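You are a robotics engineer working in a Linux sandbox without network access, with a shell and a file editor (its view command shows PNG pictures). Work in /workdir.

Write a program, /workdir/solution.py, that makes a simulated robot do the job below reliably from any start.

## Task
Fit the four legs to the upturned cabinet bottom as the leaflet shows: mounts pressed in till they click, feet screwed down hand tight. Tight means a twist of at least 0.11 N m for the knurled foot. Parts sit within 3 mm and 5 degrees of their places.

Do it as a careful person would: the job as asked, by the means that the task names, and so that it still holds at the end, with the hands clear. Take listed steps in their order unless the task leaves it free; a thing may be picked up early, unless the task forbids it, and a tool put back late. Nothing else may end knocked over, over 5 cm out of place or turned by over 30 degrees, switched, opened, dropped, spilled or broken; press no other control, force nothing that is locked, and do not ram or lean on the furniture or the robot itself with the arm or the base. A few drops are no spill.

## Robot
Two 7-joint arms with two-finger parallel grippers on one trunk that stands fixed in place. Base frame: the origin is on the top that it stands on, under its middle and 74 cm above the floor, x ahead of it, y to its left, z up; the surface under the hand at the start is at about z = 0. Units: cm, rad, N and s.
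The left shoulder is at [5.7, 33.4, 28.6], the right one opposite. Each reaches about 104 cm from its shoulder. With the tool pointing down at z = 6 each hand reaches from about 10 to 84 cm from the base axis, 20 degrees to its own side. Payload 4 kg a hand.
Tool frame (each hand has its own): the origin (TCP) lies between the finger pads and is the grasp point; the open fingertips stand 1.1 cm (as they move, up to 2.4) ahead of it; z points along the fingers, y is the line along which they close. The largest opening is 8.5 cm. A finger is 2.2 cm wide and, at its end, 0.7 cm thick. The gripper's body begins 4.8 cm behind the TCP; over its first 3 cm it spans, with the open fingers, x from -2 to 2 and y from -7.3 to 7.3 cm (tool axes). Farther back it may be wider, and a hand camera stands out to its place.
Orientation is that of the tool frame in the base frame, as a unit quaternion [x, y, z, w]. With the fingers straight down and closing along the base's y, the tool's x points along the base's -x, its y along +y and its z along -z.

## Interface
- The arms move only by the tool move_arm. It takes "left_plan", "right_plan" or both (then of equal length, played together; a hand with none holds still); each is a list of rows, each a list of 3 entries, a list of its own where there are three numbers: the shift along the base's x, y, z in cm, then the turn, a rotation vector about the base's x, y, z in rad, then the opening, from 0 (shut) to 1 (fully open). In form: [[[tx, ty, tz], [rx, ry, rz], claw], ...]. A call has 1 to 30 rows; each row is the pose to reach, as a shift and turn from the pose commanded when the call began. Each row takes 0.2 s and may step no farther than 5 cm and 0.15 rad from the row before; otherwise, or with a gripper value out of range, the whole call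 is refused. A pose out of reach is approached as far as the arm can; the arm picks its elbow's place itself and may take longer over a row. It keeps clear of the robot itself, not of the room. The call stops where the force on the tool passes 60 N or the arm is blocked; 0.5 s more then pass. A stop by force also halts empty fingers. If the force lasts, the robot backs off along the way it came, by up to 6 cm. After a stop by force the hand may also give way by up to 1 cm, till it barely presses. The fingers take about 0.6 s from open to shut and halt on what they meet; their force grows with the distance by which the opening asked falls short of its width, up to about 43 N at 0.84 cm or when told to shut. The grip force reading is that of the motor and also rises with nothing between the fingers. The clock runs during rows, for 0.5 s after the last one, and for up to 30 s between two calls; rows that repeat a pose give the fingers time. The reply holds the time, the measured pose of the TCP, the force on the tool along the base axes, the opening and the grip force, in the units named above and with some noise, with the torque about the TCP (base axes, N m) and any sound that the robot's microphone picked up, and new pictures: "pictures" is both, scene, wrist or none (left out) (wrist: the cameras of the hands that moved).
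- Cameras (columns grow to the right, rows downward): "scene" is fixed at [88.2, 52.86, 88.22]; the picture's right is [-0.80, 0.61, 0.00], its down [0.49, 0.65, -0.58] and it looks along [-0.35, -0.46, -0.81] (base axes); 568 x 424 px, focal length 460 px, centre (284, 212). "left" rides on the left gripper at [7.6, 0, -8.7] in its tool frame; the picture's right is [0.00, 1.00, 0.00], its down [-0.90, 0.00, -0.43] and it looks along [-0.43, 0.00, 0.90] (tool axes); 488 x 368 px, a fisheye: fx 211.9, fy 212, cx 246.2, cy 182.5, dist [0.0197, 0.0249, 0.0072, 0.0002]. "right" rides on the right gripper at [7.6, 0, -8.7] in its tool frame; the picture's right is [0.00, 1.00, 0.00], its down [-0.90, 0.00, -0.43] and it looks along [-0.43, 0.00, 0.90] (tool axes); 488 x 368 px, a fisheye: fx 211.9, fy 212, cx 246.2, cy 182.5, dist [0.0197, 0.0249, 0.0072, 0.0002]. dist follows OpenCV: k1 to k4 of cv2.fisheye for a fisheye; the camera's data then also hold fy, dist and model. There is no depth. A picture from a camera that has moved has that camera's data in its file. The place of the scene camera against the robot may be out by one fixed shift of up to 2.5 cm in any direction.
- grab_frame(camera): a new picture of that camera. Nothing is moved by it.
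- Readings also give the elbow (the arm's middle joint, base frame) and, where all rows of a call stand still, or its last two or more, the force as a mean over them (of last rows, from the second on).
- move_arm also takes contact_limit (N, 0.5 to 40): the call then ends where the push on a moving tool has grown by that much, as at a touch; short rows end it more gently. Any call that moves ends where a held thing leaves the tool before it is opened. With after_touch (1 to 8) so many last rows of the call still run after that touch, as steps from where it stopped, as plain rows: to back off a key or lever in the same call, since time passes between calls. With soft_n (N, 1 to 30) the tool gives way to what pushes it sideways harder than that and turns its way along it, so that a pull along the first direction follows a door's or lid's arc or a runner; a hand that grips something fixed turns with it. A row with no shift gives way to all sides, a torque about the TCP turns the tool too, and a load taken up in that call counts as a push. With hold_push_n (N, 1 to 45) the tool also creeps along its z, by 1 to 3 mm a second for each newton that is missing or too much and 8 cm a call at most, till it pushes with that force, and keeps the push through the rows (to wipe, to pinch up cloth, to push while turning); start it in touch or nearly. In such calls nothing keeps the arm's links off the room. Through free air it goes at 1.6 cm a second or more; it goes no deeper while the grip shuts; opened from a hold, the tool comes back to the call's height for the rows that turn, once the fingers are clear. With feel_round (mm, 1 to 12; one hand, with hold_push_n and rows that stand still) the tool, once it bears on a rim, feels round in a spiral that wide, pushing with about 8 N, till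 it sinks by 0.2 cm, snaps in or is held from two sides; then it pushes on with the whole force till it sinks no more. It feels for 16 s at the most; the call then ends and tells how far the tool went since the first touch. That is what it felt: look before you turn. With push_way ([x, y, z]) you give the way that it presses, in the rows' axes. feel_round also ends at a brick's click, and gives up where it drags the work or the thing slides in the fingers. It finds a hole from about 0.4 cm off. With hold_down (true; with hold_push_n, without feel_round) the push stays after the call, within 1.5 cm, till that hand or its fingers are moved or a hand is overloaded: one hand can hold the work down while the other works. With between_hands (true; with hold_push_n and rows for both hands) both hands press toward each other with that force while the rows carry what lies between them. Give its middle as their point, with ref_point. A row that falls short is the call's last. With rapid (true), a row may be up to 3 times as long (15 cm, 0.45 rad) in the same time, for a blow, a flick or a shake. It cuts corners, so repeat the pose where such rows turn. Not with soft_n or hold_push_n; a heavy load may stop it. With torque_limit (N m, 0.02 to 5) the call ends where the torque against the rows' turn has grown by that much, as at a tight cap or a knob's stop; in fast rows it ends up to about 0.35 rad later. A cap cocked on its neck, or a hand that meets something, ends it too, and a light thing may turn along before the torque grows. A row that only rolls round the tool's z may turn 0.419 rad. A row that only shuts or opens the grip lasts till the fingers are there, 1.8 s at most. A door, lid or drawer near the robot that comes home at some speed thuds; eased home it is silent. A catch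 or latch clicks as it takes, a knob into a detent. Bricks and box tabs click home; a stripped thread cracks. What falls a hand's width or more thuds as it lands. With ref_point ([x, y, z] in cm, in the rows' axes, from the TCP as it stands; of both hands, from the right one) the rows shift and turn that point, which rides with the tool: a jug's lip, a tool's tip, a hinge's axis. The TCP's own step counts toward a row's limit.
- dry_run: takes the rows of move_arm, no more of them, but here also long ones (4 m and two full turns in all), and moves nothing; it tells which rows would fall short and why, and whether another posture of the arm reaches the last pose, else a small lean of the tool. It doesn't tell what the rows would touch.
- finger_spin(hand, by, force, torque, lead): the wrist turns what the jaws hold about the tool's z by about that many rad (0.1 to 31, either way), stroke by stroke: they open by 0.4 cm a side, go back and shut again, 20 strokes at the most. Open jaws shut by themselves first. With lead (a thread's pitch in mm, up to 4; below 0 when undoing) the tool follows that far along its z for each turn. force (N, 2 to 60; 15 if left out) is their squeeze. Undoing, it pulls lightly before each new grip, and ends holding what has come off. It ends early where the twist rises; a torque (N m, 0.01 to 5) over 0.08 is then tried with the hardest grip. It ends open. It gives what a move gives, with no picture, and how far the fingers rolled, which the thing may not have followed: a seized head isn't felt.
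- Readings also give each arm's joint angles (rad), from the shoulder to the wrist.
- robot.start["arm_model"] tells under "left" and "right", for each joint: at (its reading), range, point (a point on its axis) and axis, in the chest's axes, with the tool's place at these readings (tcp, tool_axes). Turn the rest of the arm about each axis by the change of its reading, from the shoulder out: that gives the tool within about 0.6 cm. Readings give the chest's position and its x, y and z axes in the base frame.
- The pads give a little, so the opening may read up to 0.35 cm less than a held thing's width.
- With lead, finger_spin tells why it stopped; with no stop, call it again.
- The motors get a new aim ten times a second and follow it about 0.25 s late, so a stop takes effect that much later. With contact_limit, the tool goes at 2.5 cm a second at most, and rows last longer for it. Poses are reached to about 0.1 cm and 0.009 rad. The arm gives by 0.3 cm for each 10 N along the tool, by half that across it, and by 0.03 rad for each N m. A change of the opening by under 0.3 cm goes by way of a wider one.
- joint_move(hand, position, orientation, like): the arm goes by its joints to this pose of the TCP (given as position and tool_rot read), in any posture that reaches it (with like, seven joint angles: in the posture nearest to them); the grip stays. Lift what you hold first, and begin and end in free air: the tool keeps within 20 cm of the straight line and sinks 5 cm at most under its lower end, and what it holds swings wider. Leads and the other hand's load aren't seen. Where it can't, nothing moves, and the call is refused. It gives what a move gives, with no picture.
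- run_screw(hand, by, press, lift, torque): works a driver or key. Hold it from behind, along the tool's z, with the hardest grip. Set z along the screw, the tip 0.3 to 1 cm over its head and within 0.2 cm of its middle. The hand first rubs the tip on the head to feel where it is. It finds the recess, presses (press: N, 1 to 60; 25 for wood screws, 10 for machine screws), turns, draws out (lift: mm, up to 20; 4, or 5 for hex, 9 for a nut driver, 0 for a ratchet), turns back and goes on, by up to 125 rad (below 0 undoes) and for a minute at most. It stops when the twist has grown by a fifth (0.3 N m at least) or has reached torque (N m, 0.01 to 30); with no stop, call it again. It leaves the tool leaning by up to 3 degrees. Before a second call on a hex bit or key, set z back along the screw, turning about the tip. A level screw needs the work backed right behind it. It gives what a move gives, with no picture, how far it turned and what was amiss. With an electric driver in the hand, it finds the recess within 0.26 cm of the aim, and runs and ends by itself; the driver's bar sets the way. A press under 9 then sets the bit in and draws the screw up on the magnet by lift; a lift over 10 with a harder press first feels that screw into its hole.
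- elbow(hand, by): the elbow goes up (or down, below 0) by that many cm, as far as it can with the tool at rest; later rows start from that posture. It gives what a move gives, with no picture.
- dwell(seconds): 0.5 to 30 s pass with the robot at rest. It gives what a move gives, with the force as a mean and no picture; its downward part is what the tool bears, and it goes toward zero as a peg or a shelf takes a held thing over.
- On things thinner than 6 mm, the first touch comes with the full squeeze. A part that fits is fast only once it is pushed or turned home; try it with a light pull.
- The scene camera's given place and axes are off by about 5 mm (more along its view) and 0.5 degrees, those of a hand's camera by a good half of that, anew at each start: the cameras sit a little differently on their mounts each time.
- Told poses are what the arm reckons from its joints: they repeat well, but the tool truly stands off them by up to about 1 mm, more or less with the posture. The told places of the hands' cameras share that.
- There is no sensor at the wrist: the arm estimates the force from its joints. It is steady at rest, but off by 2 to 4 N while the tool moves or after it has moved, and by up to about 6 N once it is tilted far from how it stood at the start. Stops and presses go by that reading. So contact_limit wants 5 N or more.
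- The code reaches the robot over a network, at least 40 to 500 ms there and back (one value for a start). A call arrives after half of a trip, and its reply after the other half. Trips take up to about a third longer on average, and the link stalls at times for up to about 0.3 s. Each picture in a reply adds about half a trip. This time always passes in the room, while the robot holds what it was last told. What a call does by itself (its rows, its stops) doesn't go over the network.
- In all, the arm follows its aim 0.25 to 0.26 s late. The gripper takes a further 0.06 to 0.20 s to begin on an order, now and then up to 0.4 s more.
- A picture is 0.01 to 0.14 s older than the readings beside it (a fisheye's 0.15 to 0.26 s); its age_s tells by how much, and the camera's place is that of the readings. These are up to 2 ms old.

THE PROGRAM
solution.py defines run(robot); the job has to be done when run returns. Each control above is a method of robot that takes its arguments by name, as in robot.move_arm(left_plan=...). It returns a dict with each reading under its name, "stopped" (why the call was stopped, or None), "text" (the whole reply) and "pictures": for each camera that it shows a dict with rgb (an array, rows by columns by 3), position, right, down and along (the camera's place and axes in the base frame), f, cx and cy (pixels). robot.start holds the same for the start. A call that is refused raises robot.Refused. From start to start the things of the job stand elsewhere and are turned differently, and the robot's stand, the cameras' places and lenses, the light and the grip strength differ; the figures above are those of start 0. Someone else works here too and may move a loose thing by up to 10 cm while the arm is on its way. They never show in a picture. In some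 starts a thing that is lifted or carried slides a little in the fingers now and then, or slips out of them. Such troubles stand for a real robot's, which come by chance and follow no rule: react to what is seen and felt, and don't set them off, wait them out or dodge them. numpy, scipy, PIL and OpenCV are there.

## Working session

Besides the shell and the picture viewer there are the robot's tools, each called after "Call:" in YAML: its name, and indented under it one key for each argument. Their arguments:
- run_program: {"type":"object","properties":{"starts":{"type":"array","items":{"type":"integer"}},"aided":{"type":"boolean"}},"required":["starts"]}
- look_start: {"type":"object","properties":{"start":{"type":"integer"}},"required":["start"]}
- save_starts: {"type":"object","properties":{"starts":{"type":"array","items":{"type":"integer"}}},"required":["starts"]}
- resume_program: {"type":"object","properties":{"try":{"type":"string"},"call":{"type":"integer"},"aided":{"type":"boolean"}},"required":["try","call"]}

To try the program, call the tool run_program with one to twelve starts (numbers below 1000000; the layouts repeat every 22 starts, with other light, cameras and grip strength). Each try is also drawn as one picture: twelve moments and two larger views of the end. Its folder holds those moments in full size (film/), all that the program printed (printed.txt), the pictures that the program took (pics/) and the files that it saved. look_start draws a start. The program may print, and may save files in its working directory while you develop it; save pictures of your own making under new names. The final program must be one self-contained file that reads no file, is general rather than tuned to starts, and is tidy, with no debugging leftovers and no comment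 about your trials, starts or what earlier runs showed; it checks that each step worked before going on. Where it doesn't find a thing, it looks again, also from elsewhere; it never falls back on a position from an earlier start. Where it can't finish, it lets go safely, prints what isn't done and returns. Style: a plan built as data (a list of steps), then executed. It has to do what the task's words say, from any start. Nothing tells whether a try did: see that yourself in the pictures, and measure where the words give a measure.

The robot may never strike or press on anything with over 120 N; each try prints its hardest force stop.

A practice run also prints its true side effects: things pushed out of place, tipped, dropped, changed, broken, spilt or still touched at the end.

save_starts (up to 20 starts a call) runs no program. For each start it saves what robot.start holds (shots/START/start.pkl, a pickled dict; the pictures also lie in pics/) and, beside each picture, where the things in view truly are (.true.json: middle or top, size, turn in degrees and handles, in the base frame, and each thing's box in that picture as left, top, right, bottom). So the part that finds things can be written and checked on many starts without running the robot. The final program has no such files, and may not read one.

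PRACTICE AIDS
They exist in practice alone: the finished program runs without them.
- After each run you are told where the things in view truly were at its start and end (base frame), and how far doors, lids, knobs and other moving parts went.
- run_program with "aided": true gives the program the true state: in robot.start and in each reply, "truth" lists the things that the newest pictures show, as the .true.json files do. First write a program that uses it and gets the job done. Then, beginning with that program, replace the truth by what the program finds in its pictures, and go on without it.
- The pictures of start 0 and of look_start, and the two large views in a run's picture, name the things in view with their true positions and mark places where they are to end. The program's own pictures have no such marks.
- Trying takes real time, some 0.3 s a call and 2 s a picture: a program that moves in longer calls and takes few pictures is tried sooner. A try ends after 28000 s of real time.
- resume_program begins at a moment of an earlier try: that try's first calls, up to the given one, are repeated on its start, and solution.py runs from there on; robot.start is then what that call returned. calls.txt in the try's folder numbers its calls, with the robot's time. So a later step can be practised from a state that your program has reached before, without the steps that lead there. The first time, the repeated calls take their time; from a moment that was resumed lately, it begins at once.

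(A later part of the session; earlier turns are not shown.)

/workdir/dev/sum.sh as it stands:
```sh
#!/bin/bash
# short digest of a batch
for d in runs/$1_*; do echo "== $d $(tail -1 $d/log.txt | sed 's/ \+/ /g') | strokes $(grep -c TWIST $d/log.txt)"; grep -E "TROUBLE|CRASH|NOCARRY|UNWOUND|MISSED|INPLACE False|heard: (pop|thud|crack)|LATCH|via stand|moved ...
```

```bash
cd /workdir; bash dev/sum.sh 032 | cut -c1-170; python dev/t13.py 032 | awk '{print $1, $8, $11, $13}' | sort -k2 -n | head -8; python dev/t13.py 032 | grep start430
```

```text
== runs/032_start410 1799.8 #779 END real 2033 cpu 67 | strokes 96
 195.4 #113 v30 load moved 0.68 [-0. -0. -0.] op 4.01 q 0.91 mount [50.59 9.19 6.88] yaw -90.1 tilt 0.2 | err [-0.01 -0.01 -0.02] yaw -0.1 tilt 0.2
 244.6 #143 PICK right 3 via stand mount [ 68.97 -38.05 2.28] yaw 92.6 tilt 103.7 | err [ 0.07 0.05 -0.12] yaw 0.6 tilt -0.3
 324.3 #184 v42 load moved 0.67 [-0. 0. -0.] op 4.01 q 0.88 mount [32.17 9.21 6.88] yaw -89.9 tilt 0.8 | err [-0.13 0.01 -0.02] yaw 0.1 tilt -0.2
 388.2 #222 TROUBLE the leg slipped out of the left hand q 0.73 v47
== runs/032_start411 1920.1 #729 END real 2083 cpu 65 | strokes 90
 265.2 #130 TROUBLE the mount slipped out of the right hand q 0.91 v31
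== runs/032_start412 1882.1 #758 END real 2049 cpu 91 | strokes 80
 160.5 #84 TROUBLE the mount is no longer where it was q 0.04 v25
 566.1 #295 TROUBLE the leg slipped out of the left hand q 0.85 v67
== runs/032_start413 1683.6 #721 END real 1974 cpu 86 | strokes 80
 978.2 #445 TROUBLE the foot slipped out of the right hand q 0.86 v65
1085.7 #504 PICK right 2 via stand foot [ 46.2 -43.02 2.79] yaw -0.1 tilt 57.1 | err [ 0. -0.12 -0.01] yaw -0.0 tilt -1.9
== runs/032_start414 2349.9 #935 END real 2418 cpu 201 | strokes 80
 278.0 #145 TROUBLE the mount is no longer where it was q 0.07 v34
 534.4 #269 PICK left 2 via stand leg [23.24 22.92 1.44] yaw -87.8 tilt 90.0 | err [ 0.04 -0.08 -0.16] yaw 0.2 tilt 0.0
 612.6 #300 PICK right 2 via stand leg [ 47.55 -10.06 4.43] yaw -0.0 tilt 90.7 | err [0.05 0.04 0.03] yaw -0.0 tilt 0.7
 975.4 #448 TROUBLE the leg does not come to lie so that it can be fitted q 0.26 v98
== runs/032_start415 1745.2 #673 END real 1943 cpu 66 | strokes 82
1370.4 #545 PICK left 3 via stand foot [34.6 29.8 1.83] yaw -92.5 tilt 58.2 | err [-0. -0.1 -0.07] yaw -0.0 tilt -1.8
1457.5 #578 UNWOUND left [0.159, -0.012, 0.173, 1.574, 0.007, 1.585, 0.319]
== runs/032_start416 1507.2 #638 END real 1781 cpu 39 | strokes 81
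== runs/032_start417 1848.1 #683 END real 2048 cpu 49 | strokes 95
 494.8 #237 v50 load moved 0.91 [0. 1. 0.] op 3.28 q 0.83 leg [46.95 1.06 8.97] yaw 0.2 tilt 1.0 | err [-0.05 0.06 -0.03] yaw 0.2 tilt -0.0
== runs/032_start418 1644.2 #635 END real 1872 cpu 45 | strokes 80
== runs/032_start419 1894.4 #726 END real 2133 cpu 74 | strokes 81
 293.1 #147 TROUBLE the holes are not where they were q 0.88 v37
== runs/032_start420 1569.9 #666 END real 1844 cpu 50 | strokes 81
 341.0 #204 PICK left 2 via stand leg [28.36 31.73 1.56] yaw -101.9 tilt 90.6 | err [-0.04 -0.07 -0.04] yaw -1.9 tilt 0.6
== runs/032_start430 1777.9 #655 END real 2005 cpu 45 | strokes 76
 208.6 #103 PICK right 1 via stand mount [ 73.55 -33.19 2.28] yaw 83.7 tilt 102.2 | err [ 0.05 0.01 -0.12] yaw -0.3 tilt 0.2
032_start430 -10.0 11.20 24.63
032_start413 -7.0 11.10 24.82
032_start410 -6.0 11.10 24.56
032_start411 -6.0 11.10 24.82
032_start415 -6.0 11.10 24.82
032_start417 -6.0 11.10 24.30
032_start417 -6.0 11.10 24.54
032_start420 -6.0 11.10 24.82
032_start430 foot turned   -4.0 leg   2.0 rel   -6.0  z 12.70 11.10 rolled 24.82 (-18) [0.03, 0.09, 0.16, 0.16, 0.2, 0.11, 0.0, 0.11, 0.22, 0.16, 0.18, 0.14, 0.2, 0.26, 0.22, 0.22, 0.11, 0.13, 0.25, 0.18]
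032_start430 foot turned    2.0 leg   3.0 rel   -1.0  z 12.70 11.10 rolled 24.80 (-19) [-0.06, 0.02, 0.13, 0.0, 0.21, 0.16, 0.15, 0.1, 0.22, 0.22, 0.09, 0.18, 0.24, 0.1, 0.26, 0.15, 0.22, 0.27, 0.24, 0.22]
032_start430 foot turned   -8.0 leg   2.0 rel  -10.0  z 12.70 11.20 rolled 24.63 (-29) [-0.07, 0.09, 0.1, 0.1, 0.1, 0.07, 0.13, 0.1, 0.21, 0.08, 0.13, 0.08, 0.1, 0.14, -0.05, 0.17, 0.07, 0.21, 0.22, 0.09, 0.01, 0.15, 0.2, 0.22, 0.16]
032_start430 foot turned   -2.0 leg   2.0 rel   -4.0  z 12.70 11.10 rolled 24.64 (-28) [-0.06, 0.13, 0.03, 0.24, 0.37, 0.1, 0.29, 0.3, 0.23, 0.3, 0.21]
```

```bash
cd /workdir; grep -E "PICK|picked|PUT_DOWN|load moved|st leg|TROUBLE|CARRY|stopped" runs/032_start414/log.txt | sed -n '/PICK left 2/,/does not come/p' | sed 's/ \+/ /g' | cut -c1-210 | head -70
```

```text
 534.4 #269 PICK left 2 via stand leg [23.24 22.92 1.44] yaw -87.8 tilt 90.0 | err [ 0.04 -0.08 -0.16] yaw 0.2 tilt 0.0
 544.3 #274 picked lean 45 turn 0.1 op 3.32 load [ 0.71 -0. 2.56] pitch 135 q [-0.222, 0.963, -0.707, 1.918, 0.269, 1.192, 2.426]
 544.3 #274 PUT_DOWN
 544.3 #275 CARRY leg [[23.3, 22.9, 3.7], [23.3, 22.9, 8.6], [28.3, 22.9, 8.6], [48.1, -10.0, 8.6], [48.1, -10.0, 6.6]]
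 554.0 #278 v64 load moved 0.18 [0. 0. 1.] op 3.32 q 0.96 leg [ 48.17 -10.21 8.53] yaw 0.0 tilt 89.9 | err [ 0.07 -0.01 -0.07] yaw -3.0 tilt 0.9
 590.9 #297 st leg [ 47.55 -10.06 4.43] yaw -0.0 tilt 90.7 | err [0.05 0.04 0.03] yaw -0.0 tilt 0.7 q 0.89
 612.6 #300 PICK right 2 via stand leg [ 47.55 -10.06 4.43] yaw -0.0 tilt 90.7 | err [0.05 0.04 0.03] yaw -0.0 tilt 0.7
 622.6 #305 picked lean 54 turn -1.5 op 3.41 load [1.15 0. 2.98] pitch 35 q [-0.112, 0.826, 0.03, 2.002, -1.288, 1.028, 2.864]
 622.6 #305 PUT_DOWN
 622.6 #306 CARRY leg [[47.6, -10.1, 6.7], [47.6, -10.1, 11.4], [43.1, -2.0, 6.6]]
 628.8 #308 v70 load moved 0.11 [1. 0. 1.] op 3.41 q 0.83 leg [43.21 -2. 10.98] yaw -28.7 tilt 0.9 | err [0.01 0. 0.08] yaw 0.3 tilt -0.1
 660.6 #326 st leg [43.17 -1.99 6.94] yaw 61.6 tilt 0.1 | err [-0.03 0.01 -0.06] yaw 0.6 tilt 0.1 q 0.87
 691.0 #328 PICK right 2 via stand leg [43.17 -1.99 6.94] yaw 61.6 tilt 0.1 | err [-0.03 0.01 -0.06] yaw 0.6 tilt 0.1
 700.9 #333 picked lean 0 turn -2.3 op 3.29 load [ 0. -0. 3.35] pitch 0 q [1.075, 0.632, 0.609, 1.635, -0.412, 1.011, 0.482]
 700.9 #333 PUT_DOWN
 700.9 #334 CARRY leg [[43.2, -2.0, 6.8], [48.1, 6.0, 6.8], [48.1, 6.0, 6.6]]
 704.6 #336 v76 load moved 0.08 [-0. 0. -0.] op 3.29 q 0.86 leg [48.16 5.92 10.76] yaw 74.6 tilt 0.5 | err [ 0.06 -0.08 -0.04] yaw -0.4 tilt 0.5
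 740.4 #355 st leg [48.24 5.98 6.83] yaw -13.9 tilt 0.0 | err [ 0.14 -0.02 -0.17] yaw 1.1 tilt 0.0 q 0.88
 769.1 #359 PICK right 2 via stand leg [48.24 5.98 6.83] yaw -13.9 tilt 0.0 | err [ 0.14 -0.02 -0.17] yaw 1.1 tilt 0.0
 779.1 #364 picked lean 0 turn -2.1 op 3.29 load [0. 0. 3.35] pitch 0 q [0.995, 0.794, 0.494, 1.278, -0.382, 1.159, 0.592]
 779.1 #364 PUT_DOWN
 781.6 #367 v82 load moved 0.10 [-0. -0. -0.] op 3.29 q 0.87 leg [48.09 5.93 10.89] yaw -15.6 tilt 0.6 | err [-0.01 -0.07 -0.01] yaw 0.4 tilt -0.4
 818.0 #386 st leg [48.28 5.99 6.81] yaw 74.9 tilt 0.1 | err [ 0.08 -0.01 -0.19] yaw 0.9 tilt 0.1 q 0.87
 848.6 #390 PICK right 2 via stand leg [48.28 5.99 6.81] yaw 74.9 tilt 0.1 | err [ 0.08 -0.01 -0.19] yaw 0.9 tilt 0.1
 858.4 #395 picked lean 0 turn -2.1 op 3.29 load [ 0. -0. 3.35] pitch 0 q [1.009, 0.806, 0.525, 1.26, -0.401, 1.182, 0.583]
 858.4 #395 PUT_DOWN
 861.2 #398 v88 load moved 0.11 [-0. -0. -0.] op 3.29 q 0.88 leg [48.09 5.83 10.82] yaw 74.6 tilt 0.1 | err [-0.01 -0.07 -0.08] yaw -0.4 tilt 0.1
 897.5 #417 st leg [48.26 6. 6.85] yaw -14.3 tilt 0.1 | err [ 0.16 -0. -0.15] yaw 0.7 tilt 0.1 q 0.87
 926.4 #421 PICK right 2 via stand leg [48.26 6. 6.85] yaw -14.3 tilt 0.1 | err [ 0.16 -0. -0.15] yaw 0.7 tilt 0.1
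 936.3 #426 picked lean 0 turn -2.1 op 3.29 load [0. 0. 3.35] pitch 0 q [1.011, 0.794, 0.513, 1.283, -0.391, 1.155, 0.583]
 936.3 #426 PUT_DOWN
 939.2 #429 v94 load moved 0.12 [-0. 0. -1.] op 3.29 q 0.87 leg [48.12 5.85 10.8 ] yaw -15.4 tilt 0.6 | err [ 0.02 -0.05 0. ] yaw -0.4 tilt -0.4
 975.4 #448 st leg [48.3 6.04 6.84] yaw -14.1 tilt 0.1 | err [ 0.1 -0.06 -0.16] yaw 0.9 tilt 0.1 q 0.87
 975.4 #448 TROUBLE the leg does not come to lie so that it can be fitted q 0.26 v98
```

```bash
cd /workdir && ls && wc -l src/*.py && cat src/7_job.py
```

```text
__pycache__
dev
mk.sh
pics
runs
shots
solution.py
src
start0
truths.txt
v
  169 src/1_geometry.py
  167 src/2_things.py
  154 src/3_views.py
  188 src/4_parts.py
  158 src/5_hand.py
  245 src/6_bench.py
  455 src/7_job.py
 1536 total
# ---------------------------------------------------------------- the job

# Poses of the tool to look from, as: ahead of a place, to the hand's own side of it, height, turn, lean about y.
PANEL_LOOKS = [(0, 0, 22, 0, 0), (3, 0, 16, 0, -0.25), (0, 4, 18, 1.5, 0), (-2, 2, 20, 3.0, 0)]
SURVEY_LOOKS = [(6, 4, 22, 3.0, -0.1), (7, 22, 22, 3.0, 0), (7, 38, 22, 3.0, 0), (-6, 36, 24, 1.6, 0),
                (-10, 42, 24, 0.3, 0.2), (-10, 24, 24, 0.2, 0.2), (7, 18, 23, 0.1, 0), (7, 38, 23, 0.3, 0)]
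CLOSE_LOOKS = [(3, 6, 19, 0.5, 0), (0, -3, 19, 1.6, 0), (-2, 5, 19, 3.0, 0), (2, 2, 19, 4.4, 0)]
STATION_LOOKS = [(0, 0, 22, turn, 0) for turn in (0.5, 2.5, 4.5)]

# Round the panel's middle: the corners of the bench, and the places that a survey sees poorly.
BENCH_CORNERS = np.array([[-42, -47], [25, 49]])
BLIND_SPOTS = np.array([[-33, -29], [-33, 29], [-30, 42], [-30, -41]])

LOOSE, TIGHT, FIRM = 0.06, 0.15, 0.25   # N m; tight is the 0.11 asked for and a margin for the reading's noise
STROKE = 0.033                          # rad; so short that arm and pads give way before the mount unlatches
STROKES = 20                            # enough to take a foot from where it begins to resist to the thread's end


class Job:
    def __init__(self, robot):
        self.robot = robot
        self.hands = [Hand(robot, 'right', -1), Hand(robot, 'left', 1)]
        self.bench = Bench()
        self.vain_grips = []    # poses of the tool at which a pick came to nothing

    # ------------------------------------------------------------ getting about

    def route(self, hand, goal, width=None, then=()):
        """Stops to the goal, if there is a clear way and the arm can follow it and go on from there."""
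        width = width or hand.width
        for lead in ([], *drawings_in(hand, self.bench, width)):
            stops = find_route(hand, self.bench, [hand.tool, *lead][-1], goal, width, hand.load)
            if stops and hand.can_go([*lead, *stops, *then]):
                return lead + stops
        return None

    def go(self, hand, *goals):
        """Go to the first of the goals to which there is a way."""
        for goal in goals:
            stops = self.route(hand, goal)
            if stops:
                return hand.move(*stops)
        raise Trouble(f'the {hand.name} hand has no clear way')

    def go_aside(self, hand, position):
        """Go to a place off the work, with the wrist at ease if it can be."""
        self.go(hand, *[rolled(hand.upright(position), turn) for turn in (0, 2, -2)], pose(position, hand.tool[:3, :3]))

    def park(self, hand):
        place = np.array([46, self.bench.panel[1, 3] + 47 * hand.side, 29])
        if np.linalg.norm(hand.tool[:3, 3] - place) > 8:
            self.go_aside(hand, place)

    def straighten(self, hand):
        """Unwind an arm high up before its shoulder, where that swings the hand least."""
        for x, z in ((37, 40), (34, 43)):
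            if hand.is_wound_up():
                self.go_aside(hand, [x, hand.shoulder[1], z])
                hand.unwind()

    def take_turn(self, hand):
        """Get the other arm out of this one's way, and this one ready."""
        for other in self.hands:
            if other is not hand:
                self.park(other)
        self.straighten(hand)

    def hand_for(self, point):
        return self.hands[int(point[1] > self.bench.panel[1, 3])]

    # ------------------------------------------------------------ looking

    def look_round(self, hand, place, looks):
        """Views from those of the looks round the place that the hand can get to."""
        self.take_turn(hand)
        views = []
        for ahead, aside, z, turn, lean in looks:
            axes = rot([0, lean, 0]) @ rot_z(turn * hand.side) @ DOWN
            stops = self.route(hand, pose([place[0] + ahead, place[1] + aside * hand.side, z], axes), FULL_OPENING)
            if stops:
                hand.claw = 1.0
                hand.move(*stops)
                views.append(hand.look())
        return views

    def locate_panel(self):
        """Find the panel by its outline, which is coarse: a known pose is kept unless the panel has been moved."""
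        bench = self.bench
        for hand in self.hands:
            for looks in ([(0, 0, 25, 0.1, 0)], [(0, 14, 28, 0.3, 0), (0, -8, 26, 0.3, 0), (4, 0, 25, 3.0, 0)]):
                panel, quality = find_panel(self.look_round(hand, bench.panel[:2, 3], looks))
                if quality > 0.5:
                    if level_distance(panel, bench.panel) > 0.8 or abs(heading(panel) - heading(bench.panel)) > 0.04:
                        bench.panel = panel
                    return
        raise Trouble('the panel is not to be seen')

    def get_bearings(self):
        """Find the panel, set both cameras right by its holes, and find the leaflet and the parts."""
        bench, views = self.bench, []
        self.locate_panel()
        for hand in self.hands:
            own = self.look_round(hand, bench.panel[:2, 3], PANEL_LOOKS + SURVEY_LOOKS)
            panel, hand.mounting, holes = fit_holes(own, bench.panel, hand.mounting)
            if holes < 20:
                raise Trouble('too few holes are to be seen in the panel')
            bench.panel = pose(panel[:3, 3], rot_z(heading(panel)))
            views += own
        bench.board = shifted(bench.panel, -PANEL_TOP * UP)
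        self.take_full_stock(views)

    def survey(self):
        self.locate_panel()
        middle = self.bench.board[:2, 3]
        self.take_full_stock([view for hand in self.hands for view in self.look_round(hand, middle, SURVEY_LOOKS)])

    def take_full_stock(self, views):
        """Find the leaflet and the loose parts; as long as one is missing, look closer where it may be."""
        bench, middle = self.bench, self.bench.board[:2, 3]
        bench.leaflet = find_leaflet(views, bench.board)[0]
        spots = self.take_stock(views, *(middle + BENCH_CORNERS))
        doubtful = [part.frame[:3, 3] for part in bench.loose if part.quality < SURE]
        spots.sort(key=lambda spot: bench.scenery_gap(spot * [1, 1, 0]) < 4)
        for spot in doubtful + spots[:4] + list(middle + BLIND_SPOTS) + spots[4:8]:
            if bench.missing():
                self.look_closer(spot)

    def take_stock(self, views, low, high, thorough=False):
        """Bring the loose parts between two corners up to date, and tell the grey spots that none explains."""
        bench = self.bench
        for part in list(bench.loose):
            middle = part.frame[:3, 3]
            near = best_views(views, middle, 4)
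            if len(near) > 1 and np.all((low < middle[:2]) & (middle[:2] < high)):
                bench.loose.remove(part)
                fit = polish(refine(part.kind, part.frame, near, others=bench.parts()), near, bench.parts())
                if fit.quality > SURE and bench.can_rest(fit):
                    bench.loose.append(fit)
        return find_parts(views, low, high, bench, thorough)

    def look_closer(self, spot):
        """Look at a place from several sides, leaning if it is very near or far, and take what is there into stock."""
        lean = math.atan2(np.clip(spot[0], 42, 58) - spot[0], 48)
        looks = [(ahead + z * math.sin(lean), aside, z * math.cos(lean), turn, lean)
                 for ahead, aside, z, turn, _ in CLOSE_LOOKS]
        low, high = self.bench.board[:2, 3] + BENCH_CORNERS
        views = self.look_round(self.hand_for(spot), spot, looks)
        self.take_stock(views, np.maximum(spot[:2] - 9, low), np.minimum(spot[:2] + 9, high), thorough=True)

    def measure_load(self, hand, view, thorough=False):
        """Bring the held part's pose in the hand up to date; it may have slid or swung between the pads."""
        kind, others, slack = hand.load.kind, self.bench.parts(), (0.3, 0.3, 0.3, 0.1, 0.1, 0.3)
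        before = view.tool @ hand.load.frame
        fit = refine(kind, before, [view], others=others, slack=slack)
        if fit.quality < 0.55:
            starts = [view.tool @ pose([x, 0, z], rot([0, swing, 0])) @ hand.load.frame
                      for x in (-0.7, 0, 0.7) for z in (-0.5, 0.5, 1.5, 2.5) for swing in (-0.3, 0, 0.3)]
            fits = [fit] + [refine(kind, start, [view], others=others, slack=slack) for start in starts]
            fit = max(fits, key=lambda part: part.evidence - 30 * angle_between(part.frame[:3, 2], before[:3, 2]))
        if thorough:
            fit = polish(fit, [view], others, trust=0.04, slack=slack)
        if fit.quality < 0.4:
            raise Trouble(f'the {kind.name} does not sit well in the hand')
        hand.load.frame = np.linalg.inv(view.tool) @ fit.frame

    def measure_base(self, kind, number, view):
        """The pose of what takes the part at a station, as the view shows it."""
        base = self.bench.base(kind, number)
        if kind is MOUNT:
            one, other = (find_hole(view, apply(base, [side * PEG_SPAN, 0, 0]), 1.3) for side in (-1, 1))
            if one is None or other is None or abs(np.linalg.norm(other - one) - 2 * PEG_SPAN) > 0.2:
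                raise Trouble('the holes are not where they were')
            return pose((one + other) / 2, rot_z(math.atan2(other[1] - one[1], other[0] - one[0])))
        fit = refine(BELOW[kind], base, [view], (9, 6, 4, 3, 2, 2), self.bench.parts([(BELOW[kind], number)]),
                     slack=(1, 1, 0.02, 0.003, 0.003, 0.1 if kind is LEG else 0.003))
        if fit.quality < 0.5:
            raise Trouble(f'the {fit.kind.name} is not where it was')
        return fit.frame

    def see_fitted(self, hand, kind, number):
        """The pose of a leg or foot at its station, seen from here or else from round about; None if it isn't in."""
        bench = self.bench
        seat, others = bench.fitted_part(kind, number).frame, bench.parts([(kind, number)])
        depths = (0, THREAD_LENGTH / 2, THREAD_LENGTH) if kind is FOOT else (0,)
        slack = (0.3, 0.3, 0.4, 0.03, 0.03, 0.05)
        for again in (False, True):
            views = self.look_round(hand, seat[:2, 3], STATION_LOOKS) if again else [hand.look()]
            fits = [refine(kind, shifted(seat, -depth * UP), views, others=others, slack=slack) for depth in depths]
            fit = max(fits, key=lambda part: part.evidence)
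            if fit.quality > 0.5 and level_distance(fit.frame, seat) < 0.45 and fit.frame[2, 3] < seat[2, 3] + 0.45:
                return fit.frame
        return None

    # ------------------------------------------------------------ taking and leaving parts

    def reach_for(self, kind, number):
        """Bring a hand to just behind a hold on a loose part of this kind, a near and sure one if it can be."""
        def reluctance(part):
            return (sum(distance(tool, part.frame) < 5 for tool in self.vain_grips), part.quality < SURE,
                    distance(part.frame, bench.panel) > 10, distance(part.frame, bench.station(number)))

        bench = self.bench
        for part in sorted((part for part in bench.loose if part.kind is kind), key=reluctance):
            for hand, hold, stands in hold_plans(self.hands, bench, part, number):
                tool, opened = hold.tool_at(part.frame), hold.width + FINGER_ROOM
                if any(distance(tool, vain) < 2 and turn_between(tool, vain) < 0.32 for vain in self.vain_grips):
                    continue
                self.take_turn(hand)
                stops = self.route(hand, backed(tool, STAND_OFF), opened, then=[tool, shifted(tool, 11 * UP)])
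                if stops:
                    hand.claw = opened / FULL_OPENING
                    hand.move(*stops)
                    return hand, part, hold, stands
        raise Trouble(f'no loose {kind.name} is to be seen that a hand can take')

    def pick(self, hand, part, hold):
        """Make sure that the part is still there, grip it and lift it."""
        kind, view = part.kind, hand.look()
        self.bench.loose.remove(part)
        self.vain_grips.append(hold.tool_at(part.frame))
        others = self.bench.parts()
        there = refine(kind, part.frame, [view], others=others, slack=(0.1, 0.1, 0.1, 0.05, 0.05, 0.3))
        if there.quality < LIKELY or distance(there.frame, part.frame) > 0.7:
            raise Trouble(f'the {kind.name} is no longer where it was')
        tool = hold.tool_at(matched(polish(there, [view, *part.views[:3]], others, trust=0.01).frame, part.frame))
        hand.move(backed(tool, STAND_OFF))
        if hand.feel(tool, 10) and distance(hand.tool, tool) > 0.3:
            raise Trouble(f'the fingers met something on the way to the {kind.name}')
        hand.set_fingers(0)
        if abs(hand.width - hold.width) > 0.45:
            raise Trouble(f'the fingers missed the {kind.name}')
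        if hand.feel(shifted(hand.tool, 4 * UP), 20) and hand.width > hold.width - 0.45:
            raise Trouble(f'the {kind.name} is caught on something')
        hand.load = replace(hold)
        hand.check_load()
        self.vain_grips.pop()

    def let_go(self, hand):
        hand.load = None
        hand.set_fingers(hand.width + FINGER_ROOM)
        hand.move(backed(hand.tool, STAND_OFF), step=1.5)
        hand.move(shifted(hand.tool, 2 * UP))

    def put_down(self, hand, stands=None):
        """Leave the held part on the best of the stands that the hand can serve, and tell where."""
        load = hand.load
        stands = stands or self.bench.stands(load, math.inf)
        for home, tool in itertools.islice(placings(hand, self.bench.solids(), stands, load), 60):
            stops = self.route(hand, shifted(tool, 4 * UP), then=[tool, backed(tool, STAND_OFF)])
            if stops:
                break
        else:
            raise Trouble(f'there is no room to put the {load.kind.name} down')
        hand.move(*stops)
        try:
            self.measure_load(hand, hand.look())
            turn_matters = load.kind is MOUNT and tilt(home) > 0.1
            tool = load.tool_at(home if turn_matters else matched(home, hand.tool @ load.frame))
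            hand.move(shifted(tool, 1.5 * UP))
        except Trouble:
            if not hand.load:
                raise
        hand.feel(shifted(tool, -0.15 * UP), 7, 0.15)
        self.let_go(hand)
        return home[:3, 3]

    def carry_to_station(self, hand, number):
        """Take the held part beside its station, with a look at it over the bare panel; tell whether there is a way."""
        for middle, onward, tool in deliveries(hand, self.bench, hand.load, number):
            stops = self.route(hand, middle, then=[*onward, tool, shifted(tool, -hand.load.kind.entry * UP)])
            if stops:
                hand.move(*stops)
                self.measure_load(hand, hand.look(), thorough=True)
                hand.move(*onward)
                return True
        return False

    def insert(self, hand, number):
        """Line the held part up with its seat by sight, put it in and let go."""
        load, kind, beside = hand.load, hand.load.kind, hand.tool
        hand.latched = kind is not MOUNT
        for misses in range(4):
            view = hand.look()
            self.measure_load(hand, view, thorough=misses > 0)
            held = hand.tool @ load.frame
            seat = max(seats(kind, self.measure_base(kind, number, view)), key=lambda seat: seat[:3, 0] @ held[:3, 0])
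            seat = seat if kind.symmetry else matched(seat, held)
            tool = load.tool_at(seat)
            hand.move(shifted(tool, (kind.entry + 2.5) * UP))
            hand.settle(shifted(tool, (kind.entry + 0.6) * UP))
            if self.press_in(hand, seat):
                self.bench.fitted[kind, number] = np.linalg.inv(self.bench.panel) @ seat
                return self.let_go(hand)
            hand.move(shifted(tool, (kind.entry + 3) * UP), beside, step=1.5)
        raise Trouble(f'the {kind.name} does not go in')

    def press_in(self, hand, seat):
        """Lower the held part into its seat, and tell whether it is home and the station's mount has clicked."""
        def proud():
            return (hand.tool @ hand.load.frame)[2, 3] - seat[2, 3]

        def is_home():
            return hand.latched and (kind is MOUNT or proud() < 0.3 * (1 + kind.entry))

        kind = hand.load.kind
        hand.feel(shifted(hand.tool, -(proud() + 0.6) * UP), 8, 0.25)
        if proud() > 0.6 * kind.entry and not is_home():
            hand.play([hand.tool] * 3, hold_push_n=10, feel_round=3, push_way=[0, 0, -1])
        for force in (15, 28):
            if not hand.latched and proud() < 0.7 * kind.entry:
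                hand.feel(shifted(hand.tool, -(proud() + 0.04 * force) * UP), force, 0.15)
        return is_home()

    # ------------------------------------------------------------ screwing

    def spin(self, hand):
        """Spin the foot down with a light grip, and tell whether it has begun to resist."""
        reply = self.robot.finger_spin(hand=hand.name, by=28, force=5, torque=0.06, lead=10 * THREAD_PITCH)
        return bool(hand.read(reply)['stopped'])

    def tighten(self, hand):
        """Turn the foot on by one stroke, and give the twist that it bore: the reading's drop at letting go."""
        hand.set_fingers(0)
        hand.play([rolled(hand.tool, STROKE * min(1, row / 6)) for row in range(1, 10)])
        loaded = hand.twist
        hand.set_fingers(hand.width + 1)
        return loaded - hand.twist

    def turn_till_tight(self, hand, loose):
        """Turn the foot till it is tight, and give the mean twist that it bore in the last strokes."""
        twists, popped, hand.latched = [], False, True
        for _ in range(4 * STROKES):
            if loose:
                twists = []
                if not any(self.spin(hand) for _ in range(3)):
                    break
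            twists.append(self.tighten(hand))
            if not hand.latched:
                popped = True
                self.latch_again(hand)
                hand.set_fingers(hand.width + 1)
            borne, at_end = np.mean(twists[-8:]), len(twists) >= STROKES
            if len(twists) >= 8 and borne >= (TIGHT if popped or at_end else FIRM):
                return borne
            loose = at_end and borne < LOOSE
        raise Trouble('the foot does not come tight')

    def latch_again(self, hand):
        hand.set_fingers(0)
        for force in (15, 28):
            if not hand.latched:
                hand.feel(shifted(hand.tool, -0.05 * force * UP), force, 0.15)
        if not hand.latched:
            raise Trouble('the mount has popped out and does not click again')

    # ------------------------------------------------------------ the steps

    def fit(self, kind, number):
        """Fit a part at a station; one that can't go there as it is held is left on the panel and taken anew."""
        bench = self.bench
        if (kind, number) in bench.fitted:
            if kind is MOUNT or self.see_fitted(self.hand_for(bench.station(number)[:3, 3]), kind, number) is not None:
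                return
            del bench.fitted[kind, number]
            self.survey()
        for _ in range(6):
            hand, part, hold, stands = self.reach_for(kind, number)
            self.pick(hand, part, hold)
            if stands is None and self.carry_to_station(hand, number):
                self.insert(hand, number)
                if kind is not MOUNT and self.see_fitted(hand, kind, number) is None:
                    raise Trouble(f'the {kind.name} did not stay in its place')
                return
            self.look_closer(self.put_down(hand, stands))
        raise Trouble(f'the {kind.name} does not come to lie so that it can be fitted')

    def screw_down(self, number):
        seat = self.bench.fitted_part(FOOT, number).frame[:3, 3]
        hand, home = self.hand_for(seat), seat[2] - THREAD_LENGTH
        hold = hold_at(FOOT, FOOT_WIDTH, hand.upright(seat)[:3, :3], FOOT_RIM)
        above = hold.tool_at(pose(seat + STAND_OFF * UP))
        self.take_turn(hand)
        hand.claw = (FOOT_WIDTH + FINGER_ROOM) / FULL_OPENING
        self.go(hand, above)
        foot = self.see_fitted(hand, FOOT, number)
        if foot is None:
            raise Trouble('the foot is not on its leg')
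        if distance(hand.tool, above) > 1:
            self.go(hand, above)
        tool = hold.tool_at(pose(foot[:3, 3]))
        hand.move(shifted(tool, 2 * UP))
        hand.settle(tool)
        twist = self.turn_till_tight(hand, loose=foot[2, 3] > home + 0.3)
        self.let_go(hand)
        foot = self.see_fitted(hand, FOOT, number)
        if foot is None or foot[2, 3] > home + 0.45:
            raise Trouble('the foot has not gone all the way down')
        self.bench.fitted[FOOT, number] = shifted(self.bench.fitted[FOOT, number], -THREAD_LENGTH * UP)
        print(f'Foot {number + 1} is down and bore a twist of {twist:.2f} N m.')

    def clear_hands(self):
        for hand in self.hands:
            self.park(hand)

    def empty_hands(self):
        """Put down what is held, on the panel or else straight below, and draw the hands back from the bench."""
        for hand in self.hands:
            if hand.load and hand.still_holds():
                with contextlib.suppress(Trouble):
                    hand.feel(shifted(hand.tool, 3 * UP), 20)
                    self.put_down(hand)
            if hand.load:
                hand.feel(shifted(hand.tool, -hand.tool[2, 3] * UP), 7)
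                self.let_go(hand)
            elif hand.tool[2, 3] < 16:
                if hand.claw == 0:
                    hand.set_fingers(hand.width + FINGER_ROOM)
                hand.feel(backed(hand.tool, STAND_OFF), 20)

    def recover(self):
        self.empty_hands()
        if self.bench.board is not None:
            self.survey()


def make_plan():
    """The steps, each as its name and its calls."""
    numbers = range(len(STATIONS))
    return ([('find the panel and the parts', [(Job.get_bearings,)])]
            + [(f'press in mount {k + 1}', [(Job.fit, MOUNT, k)]) for k in numbers]
            + [(f'put in leg {k + 1}', [(Job.fit, LEG, k)]) for k in numbers]
            + [(f'screw on foot {k + 1}', [(Job.fit, FOOT, k), (Job.screw_down, k)]) for k in numbers]
            + [('take the hands away', [(Job.clear_hands,)])])


def attempt(job, name, calls):
    """Make the calls, and tell whether all went well. Whatever goes wrong, the robot must get to let go."""
    try:
        for action, *arguments in calls:
            action(job, *arguments)
        return True
    except Exception as trouble:
        print(f'{name}: {trouble}')
        return False


def run(robot):
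    job, plan = Job(robot), make_plan()
    for index, (name, calls) in enumerate(plan):
        if not attempt(job, name, calls) and not any(attempt(job, name, [(Job.recover,), *calls]) for _ in range(6)):
            for action in (Job.empty_hands, Job.clear_hands):
                attempt(job, 'let go', [(action,)])
            print('Not done: ' + '; '.join(name for name, _ in plan[index:]))
            return
    print('All four legs are fitted.')
```

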